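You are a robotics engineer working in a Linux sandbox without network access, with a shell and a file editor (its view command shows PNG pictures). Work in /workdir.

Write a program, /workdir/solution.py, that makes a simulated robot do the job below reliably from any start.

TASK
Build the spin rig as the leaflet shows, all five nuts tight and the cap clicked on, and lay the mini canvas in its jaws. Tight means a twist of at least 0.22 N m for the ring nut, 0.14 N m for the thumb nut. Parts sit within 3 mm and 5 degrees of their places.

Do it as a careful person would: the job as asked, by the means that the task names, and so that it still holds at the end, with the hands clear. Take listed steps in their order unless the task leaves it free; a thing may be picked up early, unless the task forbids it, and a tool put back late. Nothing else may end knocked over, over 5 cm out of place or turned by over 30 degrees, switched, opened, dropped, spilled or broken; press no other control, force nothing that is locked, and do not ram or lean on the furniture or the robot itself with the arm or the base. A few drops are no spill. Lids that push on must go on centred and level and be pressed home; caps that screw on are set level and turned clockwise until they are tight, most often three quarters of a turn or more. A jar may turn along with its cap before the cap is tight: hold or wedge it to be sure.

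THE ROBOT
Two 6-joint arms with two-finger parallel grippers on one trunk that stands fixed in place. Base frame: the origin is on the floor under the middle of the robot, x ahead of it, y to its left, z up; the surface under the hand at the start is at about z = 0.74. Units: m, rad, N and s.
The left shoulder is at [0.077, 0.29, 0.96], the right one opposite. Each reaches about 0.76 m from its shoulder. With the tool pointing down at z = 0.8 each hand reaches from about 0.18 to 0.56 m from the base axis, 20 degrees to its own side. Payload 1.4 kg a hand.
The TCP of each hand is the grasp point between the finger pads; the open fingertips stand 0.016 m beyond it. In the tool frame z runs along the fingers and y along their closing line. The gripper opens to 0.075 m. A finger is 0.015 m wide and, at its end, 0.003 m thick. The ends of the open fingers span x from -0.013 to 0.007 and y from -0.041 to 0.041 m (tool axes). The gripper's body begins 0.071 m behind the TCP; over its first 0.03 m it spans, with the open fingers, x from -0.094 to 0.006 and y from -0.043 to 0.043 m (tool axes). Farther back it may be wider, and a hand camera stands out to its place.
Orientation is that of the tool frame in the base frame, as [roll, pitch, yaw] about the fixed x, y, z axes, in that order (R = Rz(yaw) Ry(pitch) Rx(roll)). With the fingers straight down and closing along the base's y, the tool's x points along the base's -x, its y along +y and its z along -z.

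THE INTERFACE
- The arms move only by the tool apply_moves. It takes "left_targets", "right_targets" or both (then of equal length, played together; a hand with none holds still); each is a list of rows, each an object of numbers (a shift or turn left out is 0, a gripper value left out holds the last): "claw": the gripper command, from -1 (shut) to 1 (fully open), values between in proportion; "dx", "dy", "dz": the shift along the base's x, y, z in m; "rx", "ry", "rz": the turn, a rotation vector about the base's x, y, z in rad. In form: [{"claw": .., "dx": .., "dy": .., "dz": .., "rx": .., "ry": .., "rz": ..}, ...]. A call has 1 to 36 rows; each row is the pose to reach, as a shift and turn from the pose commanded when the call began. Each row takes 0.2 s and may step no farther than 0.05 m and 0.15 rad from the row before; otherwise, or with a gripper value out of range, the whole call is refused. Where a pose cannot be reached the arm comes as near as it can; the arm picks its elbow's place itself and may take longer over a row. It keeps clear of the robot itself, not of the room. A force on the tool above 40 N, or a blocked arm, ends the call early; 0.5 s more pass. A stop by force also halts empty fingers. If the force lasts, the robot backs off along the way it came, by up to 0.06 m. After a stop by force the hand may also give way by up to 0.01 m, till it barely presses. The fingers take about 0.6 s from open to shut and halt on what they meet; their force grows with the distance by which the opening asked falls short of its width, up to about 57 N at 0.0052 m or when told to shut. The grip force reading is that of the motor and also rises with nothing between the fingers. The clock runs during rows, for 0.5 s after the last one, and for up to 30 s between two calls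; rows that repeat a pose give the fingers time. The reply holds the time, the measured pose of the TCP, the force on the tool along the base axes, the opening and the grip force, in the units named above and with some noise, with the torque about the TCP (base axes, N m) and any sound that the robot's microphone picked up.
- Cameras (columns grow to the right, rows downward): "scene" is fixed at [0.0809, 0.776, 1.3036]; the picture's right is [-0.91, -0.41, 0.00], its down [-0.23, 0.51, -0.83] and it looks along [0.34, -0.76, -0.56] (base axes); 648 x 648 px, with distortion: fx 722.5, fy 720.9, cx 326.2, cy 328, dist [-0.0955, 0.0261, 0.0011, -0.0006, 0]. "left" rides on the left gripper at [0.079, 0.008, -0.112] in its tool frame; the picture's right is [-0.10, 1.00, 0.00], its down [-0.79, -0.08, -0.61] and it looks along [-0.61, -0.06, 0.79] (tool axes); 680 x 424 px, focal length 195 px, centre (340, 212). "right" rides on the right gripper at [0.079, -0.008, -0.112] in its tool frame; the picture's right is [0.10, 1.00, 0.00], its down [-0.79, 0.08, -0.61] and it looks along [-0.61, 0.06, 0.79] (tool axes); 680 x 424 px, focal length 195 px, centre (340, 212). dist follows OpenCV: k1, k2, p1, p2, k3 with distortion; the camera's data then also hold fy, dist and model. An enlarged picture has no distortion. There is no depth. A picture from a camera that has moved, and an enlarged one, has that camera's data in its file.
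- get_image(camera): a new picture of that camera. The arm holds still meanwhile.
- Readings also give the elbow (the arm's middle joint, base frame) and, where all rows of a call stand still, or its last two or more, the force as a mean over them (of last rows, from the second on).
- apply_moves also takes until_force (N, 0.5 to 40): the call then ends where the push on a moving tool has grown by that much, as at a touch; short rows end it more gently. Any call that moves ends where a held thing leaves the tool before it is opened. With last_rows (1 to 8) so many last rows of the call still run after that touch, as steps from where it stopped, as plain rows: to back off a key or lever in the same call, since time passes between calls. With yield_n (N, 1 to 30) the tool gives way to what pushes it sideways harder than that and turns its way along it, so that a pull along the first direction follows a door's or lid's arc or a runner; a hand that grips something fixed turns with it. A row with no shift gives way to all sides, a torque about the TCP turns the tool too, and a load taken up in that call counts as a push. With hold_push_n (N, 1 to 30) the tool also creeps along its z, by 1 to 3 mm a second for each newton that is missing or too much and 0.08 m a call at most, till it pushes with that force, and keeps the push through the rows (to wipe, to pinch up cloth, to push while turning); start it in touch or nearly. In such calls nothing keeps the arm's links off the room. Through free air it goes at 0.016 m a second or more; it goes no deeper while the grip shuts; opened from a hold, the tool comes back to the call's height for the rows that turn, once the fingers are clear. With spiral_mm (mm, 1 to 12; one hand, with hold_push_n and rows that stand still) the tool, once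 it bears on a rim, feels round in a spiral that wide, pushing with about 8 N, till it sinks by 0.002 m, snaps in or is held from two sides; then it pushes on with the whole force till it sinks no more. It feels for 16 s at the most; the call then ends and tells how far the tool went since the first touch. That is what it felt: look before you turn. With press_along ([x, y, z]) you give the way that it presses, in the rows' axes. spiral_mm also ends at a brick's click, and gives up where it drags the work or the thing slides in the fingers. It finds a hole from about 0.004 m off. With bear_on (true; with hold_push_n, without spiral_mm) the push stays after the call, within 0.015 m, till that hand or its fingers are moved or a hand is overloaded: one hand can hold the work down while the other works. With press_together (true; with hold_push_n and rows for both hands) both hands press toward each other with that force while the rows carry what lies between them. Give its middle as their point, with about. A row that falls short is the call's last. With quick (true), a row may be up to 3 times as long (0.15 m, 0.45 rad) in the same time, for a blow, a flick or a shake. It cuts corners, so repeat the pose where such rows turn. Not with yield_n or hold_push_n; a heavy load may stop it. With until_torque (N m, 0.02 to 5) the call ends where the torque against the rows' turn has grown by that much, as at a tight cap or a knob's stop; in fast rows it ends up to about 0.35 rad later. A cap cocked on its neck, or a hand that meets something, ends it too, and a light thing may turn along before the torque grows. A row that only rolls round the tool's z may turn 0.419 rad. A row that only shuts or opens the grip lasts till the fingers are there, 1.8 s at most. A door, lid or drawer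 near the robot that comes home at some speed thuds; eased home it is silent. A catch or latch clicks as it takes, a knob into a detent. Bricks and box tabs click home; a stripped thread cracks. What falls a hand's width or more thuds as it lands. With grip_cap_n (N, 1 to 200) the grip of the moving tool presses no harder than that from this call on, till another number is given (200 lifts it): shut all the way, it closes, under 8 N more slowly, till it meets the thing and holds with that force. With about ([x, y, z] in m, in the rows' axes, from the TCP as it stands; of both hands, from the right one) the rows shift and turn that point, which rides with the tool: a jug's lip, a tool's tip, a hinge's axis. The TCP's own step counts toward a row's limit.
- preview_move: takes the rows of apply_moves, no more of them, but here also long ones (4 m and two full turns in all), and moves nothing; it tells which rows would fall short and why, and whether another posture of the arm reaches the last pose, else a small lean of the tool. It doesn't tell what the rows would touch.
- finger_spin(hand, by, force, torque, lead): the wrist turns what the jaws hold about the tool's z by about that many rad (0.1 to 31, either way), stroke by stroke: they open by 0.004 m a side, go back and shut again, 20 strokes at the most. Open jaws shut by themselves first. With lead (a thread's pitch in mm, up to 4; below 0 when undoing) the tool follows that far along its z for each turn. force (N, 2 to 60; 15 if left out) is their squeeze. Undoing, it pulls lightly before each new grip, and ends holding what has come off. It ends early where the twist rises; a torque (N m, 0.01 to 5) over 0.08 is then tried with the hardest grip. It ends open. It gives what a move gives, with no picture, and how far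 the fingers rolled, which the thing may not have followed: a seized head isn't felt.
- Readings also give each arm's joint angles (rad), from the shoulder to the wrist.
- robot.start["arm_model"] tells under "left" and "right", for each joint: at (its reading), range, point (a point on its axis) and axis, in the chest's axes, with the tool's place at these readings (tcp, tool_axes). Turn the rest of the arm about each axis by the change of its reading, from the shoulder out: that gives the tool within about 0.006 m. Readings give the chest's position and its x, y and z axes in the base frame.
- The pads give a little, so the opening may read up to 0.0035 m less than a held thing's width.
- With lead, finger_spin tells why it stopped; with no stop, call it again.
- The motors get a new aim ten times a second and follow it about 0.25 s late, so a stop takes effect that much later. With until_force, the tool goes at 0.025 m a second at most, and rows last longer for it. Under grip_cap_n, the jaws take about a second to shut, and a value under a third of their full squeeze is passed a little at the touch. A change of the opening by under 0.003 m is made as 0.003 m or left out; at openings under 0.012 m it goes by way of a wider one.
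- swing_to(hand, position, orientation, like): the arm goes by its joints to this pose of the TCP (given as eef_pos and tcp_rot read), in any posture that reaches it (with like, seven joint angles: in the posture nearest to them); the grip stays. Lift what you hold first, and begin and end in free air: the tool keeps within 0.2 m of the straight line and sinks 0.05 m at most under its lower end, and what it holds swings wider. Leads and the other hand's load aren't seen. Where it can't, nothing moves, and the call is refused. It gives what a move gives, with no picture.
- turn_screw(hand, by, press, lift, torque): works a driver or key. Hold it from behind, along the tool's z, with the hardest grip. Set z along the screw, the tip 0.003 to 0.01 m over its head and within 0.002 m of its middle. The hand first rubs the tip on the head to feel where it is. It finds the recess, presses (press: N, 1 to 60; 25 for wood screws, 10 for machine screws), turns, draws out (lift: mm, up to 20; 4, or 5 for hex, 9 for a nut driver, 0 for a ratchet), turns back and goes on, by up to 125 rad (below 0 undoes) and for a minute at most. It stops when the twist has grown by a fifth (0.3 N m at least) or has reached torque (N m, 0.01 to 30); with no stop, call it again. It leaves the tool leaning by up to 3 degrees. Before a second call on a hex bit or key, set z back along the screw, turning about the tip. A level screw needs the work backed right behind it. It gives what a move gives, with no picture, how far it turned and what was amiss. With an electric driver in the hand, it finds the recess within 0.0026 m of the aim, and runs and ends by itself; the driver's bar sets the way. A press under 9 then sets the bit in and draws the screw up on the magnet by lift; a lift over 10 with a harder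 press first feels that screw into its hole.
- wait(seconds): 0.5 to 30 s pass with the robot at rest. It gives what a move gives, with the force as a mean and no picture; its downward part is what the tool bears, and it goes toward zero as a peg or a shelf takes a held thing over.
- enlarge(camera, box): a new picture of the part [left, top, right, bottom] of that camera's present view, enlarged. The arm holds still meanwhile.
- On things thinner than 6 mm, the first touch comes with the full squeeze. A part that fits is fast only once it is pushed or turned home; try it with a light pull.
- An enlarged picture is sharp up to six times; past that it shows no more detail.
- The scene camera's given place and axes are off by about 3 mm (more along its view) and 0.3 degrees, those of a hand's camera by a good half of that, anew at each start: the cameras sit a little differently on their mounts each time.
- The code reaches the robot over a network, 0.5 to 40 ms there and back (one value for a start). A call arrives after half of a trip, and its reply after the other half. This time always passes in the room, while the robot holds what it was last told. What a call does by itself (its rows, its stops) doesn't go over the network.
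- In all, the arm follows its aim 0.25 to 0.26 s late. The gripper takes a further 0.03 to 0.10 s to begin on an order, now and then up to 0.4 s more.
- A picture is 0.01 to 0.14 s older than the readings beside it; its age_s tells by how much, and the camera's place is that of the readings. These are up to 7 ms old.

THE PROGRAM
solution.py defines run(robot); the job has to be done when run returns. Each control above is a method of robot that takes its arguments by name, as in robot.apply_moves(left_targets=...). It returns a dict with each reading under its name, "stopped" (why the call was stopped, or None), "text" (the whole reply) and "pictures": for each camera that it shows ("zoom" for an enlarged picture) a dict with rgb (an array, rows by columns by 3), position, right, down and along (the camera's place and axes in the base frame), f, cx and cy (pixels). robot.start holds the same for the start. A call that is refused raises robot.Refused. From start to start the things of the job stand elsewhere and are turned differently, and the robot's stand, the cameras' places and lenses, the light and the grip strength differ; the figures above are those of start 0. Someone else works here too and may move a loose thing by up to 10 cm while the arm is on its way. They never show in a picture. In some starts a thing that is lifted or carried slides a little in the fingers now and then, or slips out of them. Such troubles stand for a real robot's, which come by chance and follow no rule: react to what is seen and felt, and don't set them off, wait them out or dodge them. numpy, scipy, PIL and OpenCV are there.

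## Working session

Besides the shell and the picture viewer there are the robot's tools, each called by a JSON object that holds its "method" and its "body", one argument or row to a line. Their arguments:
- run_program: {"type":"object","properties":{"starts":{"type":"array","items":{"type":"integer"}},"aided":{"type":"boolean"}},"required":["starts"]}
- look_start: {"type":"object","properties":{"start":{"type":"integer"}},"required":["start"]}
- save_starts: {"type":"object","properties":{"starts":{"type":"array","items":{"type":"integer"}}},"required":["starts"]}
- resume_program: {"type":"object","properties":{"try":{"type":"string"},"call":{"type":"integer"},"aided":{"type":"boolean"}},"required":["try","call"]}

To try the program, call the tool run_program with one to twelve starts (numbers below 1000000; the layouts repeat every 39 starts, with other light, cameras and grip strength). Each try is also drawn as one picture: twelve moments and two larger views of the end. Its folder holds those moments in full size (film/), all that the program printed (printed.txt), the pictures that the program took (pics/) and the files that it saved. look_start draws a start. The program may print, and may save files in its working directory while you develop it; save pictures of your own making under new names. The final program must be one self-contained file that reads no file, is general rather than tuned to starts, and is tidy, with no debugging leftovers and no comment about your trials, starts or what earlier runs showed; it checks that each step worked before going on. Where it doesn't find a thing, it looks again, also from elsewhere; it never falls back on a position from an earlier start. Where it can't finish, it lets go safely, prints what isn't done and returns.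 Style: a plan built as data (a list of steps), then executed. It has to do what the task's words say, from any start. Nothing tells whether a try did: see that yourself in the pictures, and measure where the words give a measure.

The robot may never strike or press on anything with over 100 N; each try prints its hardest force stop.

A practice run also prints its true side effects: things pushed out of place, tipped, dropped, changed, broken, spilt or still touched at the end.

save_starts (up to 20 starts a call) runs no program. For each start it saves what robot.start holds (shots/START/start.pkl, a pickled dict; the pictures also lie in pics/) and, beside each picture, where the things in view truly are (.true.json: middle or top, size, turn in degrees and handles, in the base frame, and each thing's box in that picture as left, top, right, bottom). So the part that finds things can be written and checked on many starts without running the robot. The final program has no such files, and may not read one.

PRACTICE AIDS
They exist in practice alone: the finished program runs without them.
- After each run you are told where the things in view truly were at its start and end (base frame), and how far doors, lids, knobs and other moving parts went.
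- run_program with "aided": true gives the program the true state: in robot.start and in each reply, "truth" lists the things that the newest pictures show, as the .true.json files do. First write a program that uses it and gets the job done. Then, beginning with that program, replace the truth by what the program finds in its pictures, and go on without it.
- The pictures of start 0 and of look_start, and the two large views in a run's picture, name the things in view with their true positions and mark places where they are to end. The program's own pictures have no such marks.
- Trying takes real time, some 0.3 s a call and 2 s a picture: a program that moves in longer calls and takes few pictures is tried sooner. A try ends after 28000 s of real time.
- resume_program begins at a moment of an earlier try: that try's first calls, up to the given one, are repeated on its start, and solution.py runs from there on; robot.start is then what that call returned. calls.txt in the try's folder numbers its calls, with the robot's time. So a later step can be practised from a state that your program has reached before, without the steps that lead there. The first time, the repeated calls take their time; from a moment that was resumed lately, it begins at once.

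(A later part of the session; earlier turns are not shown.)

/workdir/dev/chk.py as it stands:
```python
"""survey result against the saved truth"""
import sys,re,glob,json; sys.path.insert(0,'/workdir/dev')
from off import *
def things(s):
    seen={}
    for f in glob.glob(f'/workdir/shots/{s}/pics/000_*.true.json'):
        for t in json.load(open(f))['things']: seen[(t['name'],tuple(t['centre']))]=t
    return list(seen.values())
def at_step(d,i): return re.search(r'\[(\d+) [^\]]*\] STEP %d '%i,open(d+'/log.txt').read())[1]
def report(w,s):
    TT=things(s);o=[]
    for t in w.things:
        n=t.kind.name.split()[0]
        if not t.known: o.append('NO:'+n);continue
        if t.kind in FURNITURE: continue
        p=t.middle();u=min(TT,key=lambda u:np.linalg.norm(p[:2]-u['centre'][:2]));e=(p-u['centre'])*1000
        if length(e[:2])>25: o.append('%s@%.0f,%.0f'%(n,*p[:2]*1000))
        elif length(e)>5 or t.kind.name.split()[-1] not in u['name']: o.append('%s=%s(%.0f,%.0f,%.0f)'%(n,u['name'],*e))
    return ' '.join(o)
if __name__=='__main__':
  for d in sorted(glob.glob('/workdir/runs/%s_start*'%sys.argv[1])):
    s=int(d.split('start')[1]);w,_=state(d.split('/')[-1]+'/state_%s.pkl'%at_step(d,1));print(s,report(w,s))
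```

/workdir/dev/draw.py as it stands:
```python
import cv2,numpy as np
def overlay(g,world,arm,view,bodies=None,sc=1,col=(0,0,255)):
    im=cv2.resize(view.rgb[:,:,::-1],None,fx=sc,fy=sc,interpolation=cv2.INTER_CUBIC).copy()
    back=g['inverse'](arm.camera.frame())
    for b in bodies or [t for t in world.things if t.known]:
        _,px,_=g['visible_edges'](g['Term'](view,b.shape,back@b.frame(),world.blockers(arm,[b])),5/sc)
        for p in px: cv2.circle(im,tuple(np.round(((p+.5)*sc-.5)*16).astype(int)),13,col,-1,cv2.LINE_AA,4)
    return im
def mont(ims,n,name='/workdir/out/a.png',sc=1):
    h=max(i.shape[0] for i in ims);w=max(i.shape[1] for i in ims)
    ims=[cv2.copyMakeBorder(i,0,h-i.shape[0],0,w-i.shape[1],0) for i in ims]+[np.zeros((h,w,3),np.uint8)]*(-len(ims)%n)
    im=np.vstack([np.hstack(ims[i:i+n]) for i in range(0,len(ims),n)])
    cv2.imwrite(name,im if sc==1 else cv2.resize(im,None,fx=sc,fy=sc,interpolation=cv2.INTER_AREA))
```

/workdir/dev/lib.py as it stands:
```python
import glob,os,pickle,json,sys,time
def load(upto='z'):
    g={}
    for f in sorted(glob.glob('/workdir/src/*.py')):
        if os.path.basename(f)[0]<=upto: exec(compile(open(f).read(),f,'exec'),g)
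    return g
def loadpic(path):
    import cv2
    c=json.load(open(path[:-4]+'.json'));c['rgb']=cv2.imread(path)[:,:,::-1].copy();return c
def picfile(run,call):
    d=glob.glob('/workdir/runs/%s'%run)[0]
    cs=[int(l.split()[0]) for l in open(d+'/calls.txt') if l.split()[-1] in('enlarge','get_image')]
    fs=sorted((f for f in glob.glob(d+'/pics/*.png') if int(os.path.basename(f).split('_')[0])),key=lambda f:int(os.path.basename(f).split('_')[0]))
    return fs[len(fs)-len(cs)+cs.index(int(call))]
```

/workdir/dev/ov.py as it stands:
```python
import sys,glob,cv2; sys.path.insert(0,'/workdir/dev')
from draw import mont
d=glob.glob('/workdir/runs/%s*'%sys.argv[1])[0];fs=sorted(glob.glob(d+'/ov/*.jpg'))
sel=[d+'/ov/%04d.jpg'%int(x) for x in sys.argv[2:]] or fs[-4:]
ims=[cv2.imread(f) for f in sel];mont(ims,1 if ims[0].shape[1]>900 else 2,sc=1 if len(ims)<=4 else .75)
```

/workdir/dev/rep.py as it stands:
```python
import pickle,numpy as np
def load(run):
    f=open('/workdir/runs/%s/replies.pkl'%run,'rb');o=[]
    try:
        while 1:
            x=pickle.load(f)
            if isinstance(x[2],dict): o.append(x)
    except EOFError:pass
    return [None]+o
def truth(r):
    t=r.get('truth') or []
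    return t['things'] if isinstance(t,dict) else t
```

View /workdir/out/a.png

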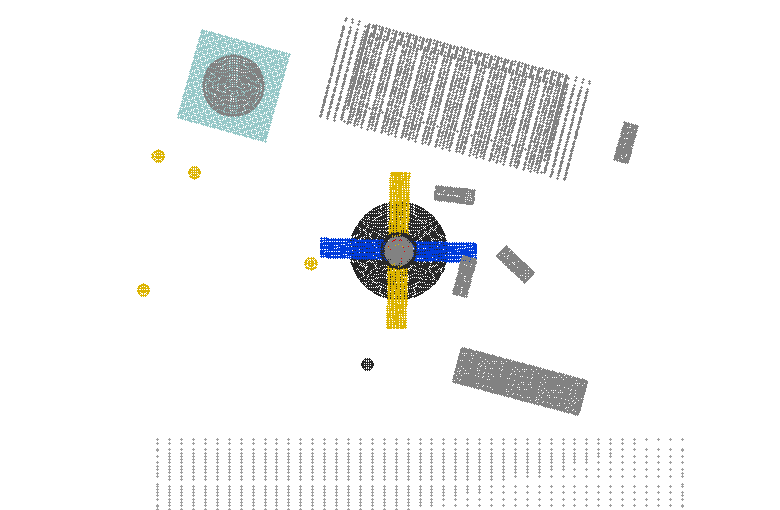

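```bash
cd /workdir; cat dev/l.py; for s in 10 12 15 19 39; do echo "== $s"; grep -n "TROUBLE" runs/059_start$s/log.txt | cut -c1-200 | head -6; done
```

```text
"""l.py RUN from to [seecount]: compact log"""
import sys,glob,re
d=glob.glob('/workdir/runs/%s'%sys.argv[1])[0];a,b=int(sys.argv[2]),int(sys.argv[3]);k=int(sys.argv[4]) if len(sys.argv)>4 else 1;last=None;o=''
for l in open(d+'/log.txt'):
    g=re.match(r'\[(\d+) (\d+)s c(\d+)\] +(.*)',l)
    if not g or not a<=int(g[1])<=b: continue
    x=g[4]
    if x.startswith('see'): x=' '.join(x.split()[2:2+k])
    if x.startswith('bias'): x='b'+re.sub(r' gauge.*','',x[x.index('['):]).replace(' tilt ','t')
    if x.startswith('servo') and 'miss' in o[-90:] and last==g[1]: continue
    if x.startswith('REFIT'): x=re.sub(r'REFIT [a-z ]*','RF',x).replace('0.','.').replace(', ',',')
    x=re.sub(r'(\d\.\d\d)\d+',r'\1',x);x=re.sub(r' +',' ',x).replace('[ ','[').replace(' ]',']');x=re.sub(r'-?0\.(?=[ \]])','0',x)[:230]
    if g[1]==last and x in o[-600:]: continue
    o+=('\n%s '%g[1] if g[1]!=last else ' ')+x;last=g[1]
print(o)
== 10
137:[129 324s c144] TROUBLE EXC Dropped('the ball cage is not on the rig') @ slip_on:18 leave:165 check_seat:30
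947:[764 1220s c236] TROUBLE EXC Trouble('the jaw does not go down onto its seat') @ slip_on:17 sink:131 pass_below:123
1113:[859 1340s c248] TROUBLE EXC Trouble('the jaw does not go down onto its seat') @ slip_on:17 sink:132 pass_below:123
1598:[1387 2126s c339] TROUBLE EXC NoRoom('the thumb nut cannot be brought to its seat') @ screw_on:25 slip_on:14 fetch:184
1599:[1387 2126s c341] TROUBLE EXC NoRoom('the thumb nut cannot be brought to its seat') @ screw_on:25 slip_on:14 fetch:184
1600:[1387 2126s c343] TROUBLE EXC NoRoom('the thumb nut cannot be brought to its seat') @ screw_on:25 slip_on:14 fetch:184
== 12
658:[529 756s c128] TROUBLE EXC Trouble('the cap was not where it had been') @ click_on:31 fetch:180 carry_out:127 pick:182 approach:130 inspect:90
664:[534 762s c129] TROUBLE EXC Trouble('the cap was not where it had been') @ click_on:31 fetch:178 carry_out:127 pick:182 approach:130 inspect:90
== 15
1189:[1024 1367s c231] TROUBLE EXC Trouble('the fingers did not get round the thumb nut') @ screw_on:27 tighten:129 roll_back:113 close_in:144
== 19
== 39
893:[720 1037s c149] TROUBLE EXC Trouble('the thumb nut is not between the fingers as it should be') @ screw_on:27 tighten:127 stroke:87 shut_on:164
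903:[733 1054s c153] TROUBLE EXC Trouble('the thumb nut is not between the fingers as it should be') @ screw_on:27 tighten:127 stroke:87 shut_on:164
919:[752 1075s c158] TROUBLE EXC Trouble('the thumb nut is not between the fingers as it should be') @ screw_on:27 tighten:127 stroke:87 shut_on:164
925:[758 1084s c162] TROUBLE EXC Dropped('the thumb nut is not on the rig') @ screw_on:27 tighten:122 check_seat:30
1078:[913 1252s c185] TROUBLE EXC Trouble('the fingers did not get round the thumb nut') @ screw_on:27 tighten:129 roll_back:113 close_in:144
1541:[1477 2077s c278] TROUBLE EXC NoRoom('the thumb nut cannot be brought to its seat') @ screw_on:25 slip_on:14 fetch:184
```

```bash
cd /workdir; python dev/l.py 059_start10 700 738 1 | cut -c1-150; python dev/l.py 059_start10 764 812 1 | grep -v "dabbed\|swept"| cut -c1-120;  python dev/l.py 059_start10 859 885 1 | cut -c1-120
```

```text
700 jaw:0.87/265:0.4 miss [-2.4 -0.6 3.1 0.8 0.4 1.1] b[-1.4 0.1 1.9]t3
701 dabbed [-1. 0 2.4 -0.4 0.1 -0.3]
702 sank 0.4 [-0.5 -0.2 2.3 -0.4 0 -0.3]
703 jaw:0.88/267:0.0 miss [-2.4 0.4 2.7 -0.2 -0.4 1.2] b[-1.4 0.1 2.2]t4
704 dabbed [0.1 -1. 3. 0.2 -0.3 0.3]
705 sank 0.4 [1.5 -0.9 2.5 -0.4 -0.3 -0.3]
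706 jaw:0.82/265:0.2 miss [-2.1 -0.3 2.7 -0.3 -0.4 2.1] b[-1.4 0 2.1]t4
707 swept [1.5 -1.3 3.5 0 -0.2 -0.3]
709 jaw:0.89/265:0.1 miss [-2.3 0.5 4.3 -2.7 -0.4 1.7] b[-1.7 0.2 2.3]t4
711 jaw:0.86/274:0.1 miss [-2.6 0.6 6.5 -0.5 -0.1 0.8] b[-1.4 0.1 2.1]t2
713 jaw:0.86/270:0.1 miss [-1.7 0 7.3 0.1 0 0.1] b[-1.1 0.3 1.8]t2
715 jaw:0.86/270:0.1 miss [-1.5 0 7.4 0 0.1 0.3] b[-1.3 0.3 1.7]t2
716 sank 0.4 [-0.6 0.6 2.5 0.1 0.1 -0.1]
717 jaw:0.85/265:0.1 miss [-2. 0.4 3.1 0.5 0.2 1.] b[-1.3 0.6 1.9]t2
718 dabbed [-2.7 -1.5 1. -0.2 0.1 0.1]
719 sank 0.4 [0 -0.2 1.5 -0.1 -0.1 0.1]
720 jaw:0.88/267:0.1 miss [-2.5 0 3.5 1.4 0.5 1.9] b[-1.4 1. 2.3]t2
721 dabbed [-0.1 -3.1 2.5 0 0.3 -0.3]
722 sank 0.4 [1.1 -1.2 2.6 0 -0.2 -0.1]
723 jaw:0.86/265:0.1 miss [-2.3 0 3.5 0.7 -0.7 2.] b[-1.1 0.6 2.1]t3
724 swept [0.3 -1. 3.1 -0.3 -0.1 0]
725 sank 0.4 [0.3 -0.6 2.4 -0.2 -0.1 0.1]
726 jaw:0.81/269:0.2 miss [-2.5 0.1 2.9 0 0 1.8] b[-1.6 1.4 1.2]t4
727 dabbed [-0.1 0 2.8 0.3 -0.2 0.4]
728 sank 0.4 [0.9 -0.5 2.5 -0.3 -0.2 -0.1]
729 jaw:0.88/265:0.1 miss [-2.2 0.8 3.2 -0.2 -0.8 2.2] b[-1.8 1.2 1.9]t4
730 dabbed [2.8 -1. 3. -0.1 -0.1 -0.1]
732 jaw:0.88/266:0.2 miss [-2.6 1.2 4. -2. 0.7 1.5] b[-1.4 1.7 1.9]t4
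734 jaw:0.88/268:0.1 miss [-2.1 0.9 4.5 -1.6 0 0.3] b[-1. 1.3 2.1]t2
736 jaw:0.87/270:0.1 miss [-2.5 1. 6. -0.2 0.4 1.] b[-1.7 1.4 2.6]t1
738 jaw:0.88/272:0.1 miss [-1.7 0.9 6.8 0 0 0.3] b[-1.2 0.9 2.3]t1

766 jaw:0.85/381:0.3 place cost 0.23
769 bar:0.93/204:0.9
770 jaw:0.87/290:0.3 miss [-1.5 1.6 29.8 0.4 -0.1 0.9] b[-1.3 1.3 1.4]t1
772 jaw:0.89/285:0.2 miss [-0.2 0.8 20.2 0.1 -0.1 0.1] b[-1.1 1.7 1.8]t1
773 sank 12.4 [-0.3 0.2 12.9 -0.1 0 0]
774 jaw:0.89/280:0.1 miss [-0.7 0.7 12.8 0 0 0.3] b[-1.1 1.2 1.5]t1
775 sank 7.0 [-0.8 1. 6.5 0.3 0.2 -0.3]
776 jaw:0.88/274:0.1 miss [-1.3 1.1 6.5 0.3 0.3 0] b[-1.2 1.4 2.2]t1
777 sank 0.4 [0 0.3 1.1 0.1 0 0.1]
778 jaw:0.86/268:0.1 miss [-1.4 0.9 3.1 1.7 0.3 1.2] b[-1.1 1.4 1.9]t1
780 sank 0.4 [-0.2 -0.6 1.3 -0.1 0.1 -0.3]
781 jaw:0.86/267:0.2 miss [-1.8 1.1 3.2 0.7 -0.5 1.4] b[-0.8 1.4 1.5]t2
783 sank 0.4 [1.1 -1. 2.6 -0.2 -0.3 0]
784 jaw:0.87/269:0.0 miss [-1.2 1.5 3. -0.1 -0.6 2.] b[-0.6 1.9 2.]t3
786 sank 0.4 [0.8 -1.1 2.9 -0.2 -0.3 0]
787 jaw:0.86/268:0.1 miss [-1.4 1.3 3. -0.2 -0.5 1.9] b[-1.5 1.6 1.9]t3
790 jaw:0.82/269:0.4 miss [-1.9 1.9 3.7 -2.4 1.1 1.] b[-0.8 1.7 2.3]t3
792 jaw:0.84/273:0.2 miss [-1. 1.5 7.3 0.1 0.1 1.4] b[-1.7 1.4 2.1]t1
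794 jaw:0.86/273:0.2 miss [-1. 0.8 6.9 -0.2 0 0.5] b[-1.1 2. 1.7]t1
795 sank 0.4 [-0.7 1. 2.1 0.1 0.2 0.1]
796 jaw:0.85/268:0.2 miss [-0.8 1.3 2.6 0.6 0.6 0.5] b[-1.6 2.1 2.2]t1
797 sank -2.0 [1.1 -0.2 0.4 -0.1 0 -0.2]
798 jaw:0.90/269:0.2 miss [-1.2 1.7 4.2 1.8 -1.7 1.6] b[-1. 1.9 1.7]t2
800 sank -2.0 [0.3 -0.4 2.9 -0.1 -0.1 0]
801 jaw:0.83/268:0.4 miss [-1.4 1.4 2.8 -0.2 0.1 1.6] b[-1.1 2.3 1.6]t3
803 sank -2.0 [0.3 -0.2 2.6 -0.1 -0.2 -0.2]
804 jaw:0.86/269:0.2 miss [-1. 2. 3. 0 -0.4 1.4] b[-1.2 1.8 1.4]t3
806 sank -2.0 [0.6 -1.4 3.2 -0.7 -0.3 0]
807 jaw:0.83/268:0.3 miss [-1.3 1.3 3.1 -0.6 -0.3 1.8] b[-0.8 2.1 1.4]t3
810 jaw:0.80/269:0.4 miss [-1.2 2. 3.7 -1.9 1.9 1.4] b[-1.6 2.7 1.8]t3
812 jaw:0.82/272:0.2 miss [-0.9 1.6 5.4 -0.3 0.5 0.5] b[-1.3 2.6 2.2]t1

859 dabbed [0.5 0.3 1.9 -0.4 0.2 -0.1] TROUBLE EXC Trouble('the jaw does not go down onto its seat') @ slip_on:17 sink:1
860 set down [350 -90 740] 0.18 1.42e-14
862 board:0.74/363:1.9
863 jaw:0.76/385:0.3
868 jaw:0.83/410:2.9 direct 1.23 0.0 approach jaw left cost 1.23 21
871 board:0.80/336:1.5
872 jaw:0.86/397:0.3
875 jaw:0.81/394:0.4 servo [-1.4 -0.3 0.9] tilt 0.3
877 jaw:0.84/366:0.4 servo [-1.3 1.8 -0.9] tilt 0.5
879 jaw:0.85/365:0.2 servo [-0.7 0.8 -0.9] tilt 0.4
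880 shut 21.3 of 21.5
882 jaw:0.79/390:0.9 in hand [-0.5 -0.1 -0.3 0.7 -0.4 0.4] place cost 0.30
884 bar:0.92/203:0.7
885 jaw:0.91/310:0.3 miss [1. 0.6 32.7 -0.4 -0.4 -0.1] b[0.7 1.1 0.4]t1
```

```bash
cd /workdir; python dev/l.py 059_start39 683 722 2 | cut -c1-170; python dev/l.py 059_start39 899 913 2 | cut -c1-120; python dev/l.py 059_start15 1010 1024 2 | cut -c1-120; python dev/l.py 059_start12 524 540 2 | cut -c1-150
```

```text
685 nut:0.62/127:0.4 kept thumb nut [0.62, 0.64] [0 0 0 0 0 0] servo [-0.4 -0.1 -0.6] tilt 0.2
687 nut:0.66/140:0.7 kept thumb nut [0.66, 0.64] [0 0 0 0 0 0] servo [0.8 0.5 -0.6] tilt 0.3
688 shut 18.9 of 19.6
690 nut:0.93/91:1.5 in hand [-0.4 0 0.9 0.5 2.3 0] place cost 0.27
694 bar:0.72/156:1.9 bar:0.83/144:1.9
695 nut:0.95/62:1.1 jaw:0.82/246:0.6 miss [-0.9 1.1 22.4 1.1 -0.6 -0.1] b[-18.2 -9.3 14.3]t0
697 nut:0.93/60:0.7 jaw:0.81/237:0.9 miss [0.3 0.1 13.5 0.2 -0.3 -0.3] b[-16.9 -10.3 5.1]t0
698 sank 6.9 [0 -0.5 8.4 0 -0.1 0]
699 nut:0.93/60:0.5 jaw:0.85/226:1.2 miss [-0.4 0.6 8.9 0.2 0.5 -0.3] b[-17.3 -10.5 0.4]t1
700 sank 4.0 [0.2 -0.5 4.8 0 0 0.2]
701 nut:0.92/59:0.4 jaw:0.81/227:3.1 miss [-0.3 0.2 8.2 -1.2 1.7 0.2] b[-17.1 -10.4 -0.2]t3
704 nut:0.28/85:2.4 jaw:0.79/214:2.3 kept thumb nut [0.28, 0.47, 0.44] [0 0 0 0 0 0] SITS thumb nut [0 0 6. 0 0 0] spin 0 3.32 0.0
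707 bar:0.77/137:0.6 base:0.98/64:0.4
708 nut:0.35/84:0.9 bar:0.91/233:0.4 kept thumb nut [0.35, 0.51, 0.51] [0 0 0 0 0 0]
711 bar:0.91/244:0.7 base:0.86/84:0.7 servo [-0.5 -0.4 -1.1] tilt 0.1
713 bar:0.89/226:0.8 base:0.87/78:0.8 servo [0.6 0 -4.4] tilt 1.0
715 bar:0.89/220:0.4 base:0.84/77:0.3 servo [1. 0.6 -3.7] tilt 1.5
717 bar:0.89/212:0.8 base:0.84/74:1.0 servo [0.3 2.2 -2.] tilt 1.0
719 bar:0.88/214:0.1 base:0.85/72:0.1 servo [0.2 2.3 -1.4] tilt 0.5
720 shut 10.9 of 19.6 TROUBLE EXC Trouble('the thumb nut is not between the fingers as it should be') @ screw_on:27 tighten:127 stroke:87 shut_on:164
722 spin 0 3.41 0.0

899 brisk 150 Tz 0.07 h 3.2 [2.2 -3.6 0.6] w 18.9
902 bar:0.90/240:1.7 base:1.00/78:2.0 servo [7.7 6.4 0.3] tilt 5.8
904 bar:0.91/219:0.8 base:0.97/73:0.9 servo [5. 3.2 0.4] tilt 3.0
906 bar:0.88/220:0.3 base:1.00/75:0.2 servo [4.8 2.6 0.2] tilt 2.8
908 bar:0.88/221:0.4 base:1.00/75:0.4 servo [5. 2.2 0.1] tilt 2.8
910 bar:0.88/224:0.4 base:0.99/75:0.3 servo [5.3 2.2 0] tilt 3.4
912 bar:0.86/221:0.5 base:0.97/75:0.6 servo [5.4 1.9 0] tilt 3.1
913 TROUBLE EXC Trouble('the fingers did not get round the thumb nut') @ screw_on:27 tighten:129 roll_back:113 close_in:

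1010 brisk 165 Tz 0.07 h 4.2 [1.8 -4.4 -0.1] w 18.8
1013 bar:0.87/237:0.7 base:0.90/69:0.7 servo [-3.8 9.3 1.] tilt 4.8
1015 bar:0.92/225:0.2 base:0.92/74:0.3 servo [-0.7 5.1 0.1] tilt 2.9
1017 bar:0.92/218:0.5 base:0.89/74:0.4 servo [-0.4 4.2 0.2] tilt 1.6
1019 bar:0.93/220:0.5 base:0.88/75:0.4 servo [-0.1 4.3 -0.2] tilt 2.0
1021 bar:0.92/226:0.4 base:0.86/73:0.5 servo [0.1 4.9 -0.1] tilt 2.8
1023 bar:0.92/226:0.4 base:0.86/73:0.2 servo [0.3 4.8 -0.3] tilt 2.7
1024 TROUBLE EXC Trouble('the fingers did not get round the thumb nut') @ screw_on:27 tighten:129 roll_back:113 close_in

527 bar:0.91/180:1.0 board:0.81/264:0.5
528 cap:0.00/87:0.0 kept cap [0.0, 0.03] [0 0 0 0 0 0]
529 NEAR cap True [45.2 -46.9] [0 0.7] TROUBLE EXC Trouble('the cap was not where it had been') @ click_on:31 fetch:180 carry_out:127 pick:182 approac
532 board:0.70/417:0.5 bar:0.96/140:1.3
533 cap:0.50/88:3.1 kept cap [0.49, 0.5] [0 0 0 0 0 0]
534 NEAR cap True [5. -0.2] [1. 0.7] TROUBLE EXC Trouble('the cap was not where it had been') @ click_on:31 fetch:178 carry_out:127 pick:182 approach:
537 board:0.81/190:0.9 jaw:0.94/146:1.0
538 cap:0.97/89:1.8
```

```bash
cd /workdir; python dev/ov.py 059_start39 699 701 704 902 908 912; python - <<'E'
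import sys; sys.path.insert(0,'/workdir/dev')
from rep import *
import numpy as np
for run,rng in (('059_start39',(898,899,900,901,903,905,907,909,911)),('059_start15',(1010,1011,1012,1014,1016,1018,1020,1022))):
    R=load(run)
    for c in rng:
        n,a,r=R[c];s='left' if 'left_targets' in a else 'right'
        if n=='apply_moves': print(c,len(a[s+'_targets']),np.round(r[s+'_joint angles'],2),np.round(np.array(r[s+'_eef_pos'])*1000),r[s+'_ft_force'],r[s+'_torque'],r[s+'_opening'])
E
```

```text
898 1 [ 0.85  0.27  0.    2.13  0.74  1.56 -0.87] [263. 117. 832.] [2.2, -4.4, -0.8] [0.01, -0.01, 0.01] 0.0189
899 4 [ 0.87  0.13  0.    2.32  0.69  1.55 -1.75] [262. 123. 830.] [2.2, -3.6, 0.6] [-0.02, -0.02, 0.07] 0.0189
900 1 [ 0.87  0.13  0.    2.32  0.7   1.55 -1.82] [263. 122. 830.] [2.0, -4.0, -1.2] [0.04, 0.02, 0.1] 0.032
901 6 [ 0.84  0.27  0.    2.14  0.74  1.56 -0.89] [263. 122. 831.] [-3.3, 2.1, 0.3] [-0.03, -0.01, -0.06] 0.032
903 5 [ 0.81  0.26  0.    2.15  0.74  1.56 -1.01] [270. 128. 831.] [1.9, -3.2, -0.4] [-0.1, -0.05, 0.05] 0.0318
905 4 [ 0.8   0.25  0.    2.16  0.74  1.56 -1.08] [275. 132. 832.] [2.3, -3.3, -0.3] [-0.01, -0.04, 0.03] 0.0318
907 3 [ 0.78  0.25  0.    2.17  0.74  1.55 -1.15] [279. 136. 832.] [2.5, -4.8, -0.5] [0.09, -0.03, 0.04] 0.032
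909 4 [ 0.76  0.25  0.    2.17  0.74  1.55 -1.21] [283. 139. 832.] [1.7, -4.0, -1.0] [-0.08, -0.08, 0.06] 0.0318
911 4 [ 0.75  0.25  0.    2.17  0.74  1.55 -1.28] [288. 143. 832.] [1.7, -3.8, -1.2] [-0.1, -0.07, 0.05] 0.0318
1010 7 [ 0.84  0.35  0.    2.02  0.74  1.55 -1.78] [317.  73. 834.] [1.8, -4.4, -0.1] [0.06, -0.07, 0.07] 0.0188
1011 1 [ 0.84  0.35  0.    2.03  0.73  1.55 -1.87] [320.  70. 833.] [2.6, -4.8, -0.3] [0.08, -0.01, 0.02] 0.0318
1012 10 [0.7  0.55 0.   1.72 0.84 1.54 0.14] [320.  66. 832.] [-3.2, 2.0, 1.7] [0.0, -0.04, -0.09] 0.0318
1014 4 [0.7  0.52 0.   1.76 0.83 1.55 0.05] [316.  75. 833.] [3.9, -3.8, -0.5] [0.01, -0.09, 0.02] 0.0318
1016 4 [0.7  0.51 0.   1.78 0.82 1.55 0.  ] [314.  80. 833.] [2.6, -5.8, -0.2] [0.03, -0.03, 0.03] 0.0318
1018 3 [ 0.7   0.49  0.    1.8   0.81  1.55 -0.04] [313.  84. 833.] [2.7, -4.7, -0.5] [0.05, -0.06, 0.06] 0.0318
1020 3 [ 0.7   0.48  0.    1.83  0.8   1.55 -0.08] [312.  89. 833.] [4.5, -4.8, -0.7] [0.06, -0.08, 0.04] 0.0318
1022 4 [ 0.69  0.46  0.    1.86  0.79  1.55 -0.13] [310.  95. 833.] [3.9, -4.0, -1.1] [0.03, -0.01, 0.02] 0.0318
```

View /workdir/out/a.png

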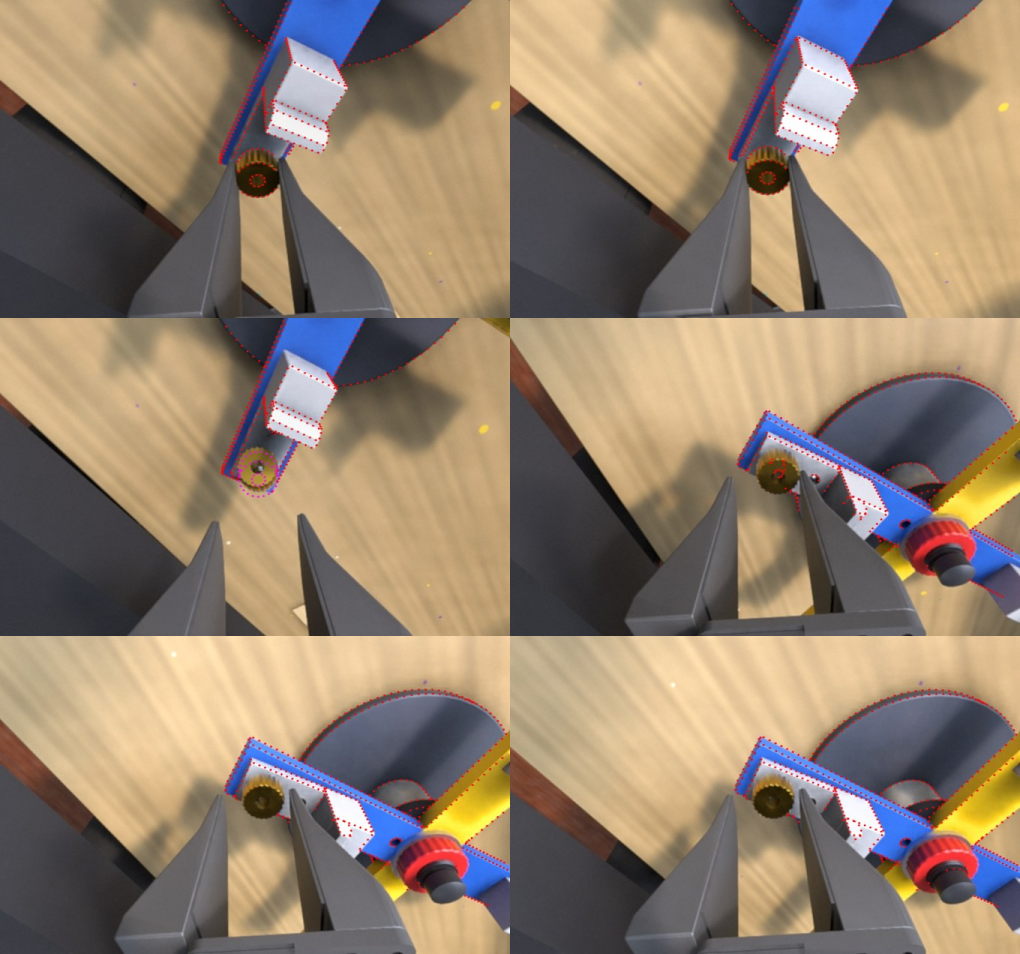

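```bash
cd /workdir; for s in 9 10 11 12 13 14 15 16 17 18 19 39; do echo "$s: $(grep 'RIG?' runs/059_start$s/log.txt | head -14 | sed -E 's/\[([0-9]+) .*RIG\? ([0-9]) (....).*/\1:\2:\3/' | tr '\n' ' ')"; done; cat dev/play2.py dev/replay.py; grep -h "SITS" -B2 runs/059_start*/log.txt | grep "kept\|REFIT" | cut -c1-110
```

```text
9: 
10: 
11: 
12: 
13: 
14: 
15: 1339:0:0.54 
16: 816:0:0.59 1422:0:0.20 1502:0:0.43 1506:0:0.35 1507:1:0.35 1517:0:0.55 1518:1:0.36 1536:0:0.51 1537:1:0.33 1539:2:0.33 
17: 
18: 
19: 
39: 
"""exact offline replay of a recorded run from a checkpoint up to a call: w=replay(run,call)"""
import sys,glob,re,os;sys.path.insert(0,'/workdir/dev')
from off import *
import rep
class Stop(BaseException): pass
class Tape:
    class Refused(Exception): pass
    def __init__(s,run,stop=10**9):
        s.run,s.o,s.n,s.stop=run,rep.load(run),0,stop;d='/workdir/runs/'+run
        cs=[i for i,x in enumerate(s.o) if x and x[0] in('enlarge','get_image')]
        fs=sorted((f for f in glob.glob(d+'/pics/*.png') if int(os.path.basename(f).split('_')[0])),key=lambda f:int(os.path.basename(f).split('_')[0]))
        s.files=dict(zip(cs[::-1],fs[::-1]));s.start=hooks.pickle.load(open(d+'/start.pkl','rb'))
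    def view(s,n): return View.of(s.pic(n))
    def pic(s,n): return dict(next(iter(s.o[n][2]['pictures'].values())),rgb=cv2.imread(s.files[n])[:,:,::-1].copy())
    def __getattr__(s,k):
        def g(**a):
            if s.n>=s.stop: raise Stop()
            s.n+=1;name,args,r=s.o[s.n]
            if name!=k: print('MISMATCH',s.n,name,k);raise Stop()
            return dict(r,pictures={'zoom':s.pic(s.n)}) if s.n in s.files else r
        return g
def checkpoint(run,call):
    n=max(x for x in (int(re.search(r'_(\d+)\.pkl',f)[1]) for f in glob.glob('/workdir/runs/%s/state_*.pkl'%run)) if x<=call)
    T=Tape(run,call);w,i=hooks.restore(m,T,'/workdir/runs/%s/state_%d.pkl'%(run,n));return w,i,T
def replay(run,call,log=False):
    w,i,T=checkpoint(run,call);m.LOG=(lambda *a:print(T.n,*a)) if log else (lambda *a:None);m.CHECKPOINT=lambda *a:None;m.TRACE=hooks.tb
    try: m.execute(w,m.PLAN[i:])
    except Stop: pass
    m.LOG=print
    return w,T
def show(sg,bodies): return ' '.join('%s:%.2f/%d:%.1f'%(b.kind.name.split()[-1],sg.support[b],sg.count[b],1000*length(sg.fit.steps[i,:3])) for i,b in enumerate(bodies))
"""replays the survey on the recorded pictures of runs"""
import sys; sys.path.insert(0,'/workdir/dev')
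from chk import *
import lib,os,time,itertools
class Out(Exception): pass
def replay(d):
    run=d.split('/')[-1];w,_=state(run+'/state_0.pkl');mounts=[a.camera.local.copy() for a in w.arms]
    fs=[f for f in sorted(glob.glob(d+'/pics/*.png')) if '/000_' not in f]
    for a,f in zip(w.arms,fs):
        a.picture=lambda box=None,f=f:View.of(lib.loadpic(f));find_camera(w,a)
    fs=list(itertools.takewhile(lambda f:'zoom' not in f,fs[2:]))[:-1]
    groups=[list(g) for _,g in itertools.groupby(fs,key=lambda f:'left' in f)];used=[0];allshots=[]
    def tour(world,vp):
        if len(groups)<2: raise Out
        shots=[];used[0]+=1
        for i,a in enumerate(w.arms):
            for f in groups.pop(0):
                p=lib.loadpic(f);cam=pose(p['position'],Rotation.from_matrix(np.column_stack([p['right'],p['down'],p['along']])).as_matrix())
                q=solve_joints(a.side,cam@inverse(mounts[i]));a.take_stance(q,np.sign(q-a.motors),0.075);v=View.of(p);a.picture=lambda box=None:v
                shots+=m.look_round(w,a)
            a.take_stance(a.in_range(a.joints_for(PARK[a.side])),np.zeros(6),0.075)
        allshots.extend(shots)
        return shots
    m.tour=tour;t=time.process_time()
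    try: m.survey(w,[t for t in w.things if t.kind in KIT])
    except Out: pass
    return w,allshots,used[0],time.process_time()-t
def report(w,s):
    TT=things(s);o=[];K=[t for t in w.things if t.known and t.kind in KIT]
    P=np.array([t.middle() for t in K]);U=[min(TT,key=lambda u:np.linalg.norm(p[:2]-u['centre'][:2])) for p in P];E=(P-[u['centre'] for u in U])*1000
    ok=np.linalg.norm(E,axis=1)<20;A=np.c_[P[:,:2],np.ones(len(P))];E-=A@np.linalg.lstsq(A[ok],E[ok],rcond=None)[0]
    for t,u,e,p in zip(K,U,E,P):
        n=t.kind.name.split()[0]
        if length(e[:2])>25: o.append('%s@%.0f,%.0f'%(n[0] if n=='thumb' else n,*p[:2]*1000))
        elif length(e)>4 or t.kind.name.split()[-1] not in u['name']: o.append('%s=%s(%.0f,%.0f,%.0f)'%(n,u['name'],*e))
    return ' '.join(['NO:'+t.kind.name for t in w.things if not t.known]+o)
def one(d):
    so=m.share_out;L=[]
    def so2(things,guesses,least):
        so(things,guesses,least)
        for t in things:
            if t.known:
                g=[g for g in guesses if g.kind is t.kind];own=[x.merit for x in g if np.allclose(x.frame,t.frame())][0]
                oth=[x.merit for x in g if all(length(x.frame[:2,3]-u.frame()[:2,3])>0.03 for u in things if u.known)]
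                if own<1.0 or oth and not t.kind.large: L.append('%s %.2f'%(t.kind.name,own)+('/%.2f'%max(oth) if oth else ''))
    m.share_out=so2
    try: return one_(d)+' | '+', '.join(L)
    finally: m.share_out=so
def one_(d):
    s=int(d.split('start')[1]);w,sh,n,t=replay(d);return '%d stages %d cpu %.0f %s'%(s,n,t,report(w,s%39))
if __name__=='__main__':
    from multiprocessing import Pool
    for l in Pool(2).imap(one,[d for a in sys.argv[1:] for d in sorted(glob.glob('/workdir/runs/%s*'%a))]): print(l)
[1116 1504s c186]   kept thumb nut [0.63, 0.68, 0.75] [ 0.3 -0.1  0.3  0.   0.   0. ]
[1426 1940s c219]   kept canvas [0.96] [-0.1  0.   0.2 -0.1  0.1 -0. ]
[734 1012s c200]   kept thumb nut [0.74, 0.8, 0.85] [-0.2 -0.   0.4 -0.  -0.1 -0. ]
[1463 1950s c271]   kept canvas [0.95] [ 0.1  0.1  0.2  0.1  0.1 -0.1]
[65 127s c74]   kept bearing washer [0.67, 0.72, 0.81, 0.72, 0.68, 0.76, 0.74, 0.51, 0.37, 0.16, 0.17, 0.18, 0
[1644 2253s c306]   kept thumb nut [0.64, 0.65, 0.74] [-0.  -0.   0.1  0.   0.  -0. ]
[797 1125s c212]   kept thumb nut [0.73, 0.78, 0.8] [-0.2  0.1  0.2 -0.1 -0.   0. ]
[1412 1940s c241]   kept canvas [0.87, 0.87, 0.93] [ 0.  -0.1  0.   0.  -0.  -0. ]
[64 123s c53]   kept bearing washer [0.71, 0.76, 0.7, 0.75, 0.78, 0.78, 0.67, 0.51, 0.46, 0.38, 0.32, 0.27, 0.
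[704 1017s c145]   kept thumb nut [0.28, 0.47, 0.44] [0. 0. 0. 0. 0. 0.]
[79 148s c59]   kept bearing washer [0.72, 0.73, 0.75, 0.83, 0.8, 0.81, 0.62, 0.61, 0.44, 0.44, 0.19, 0.19, 0.
```

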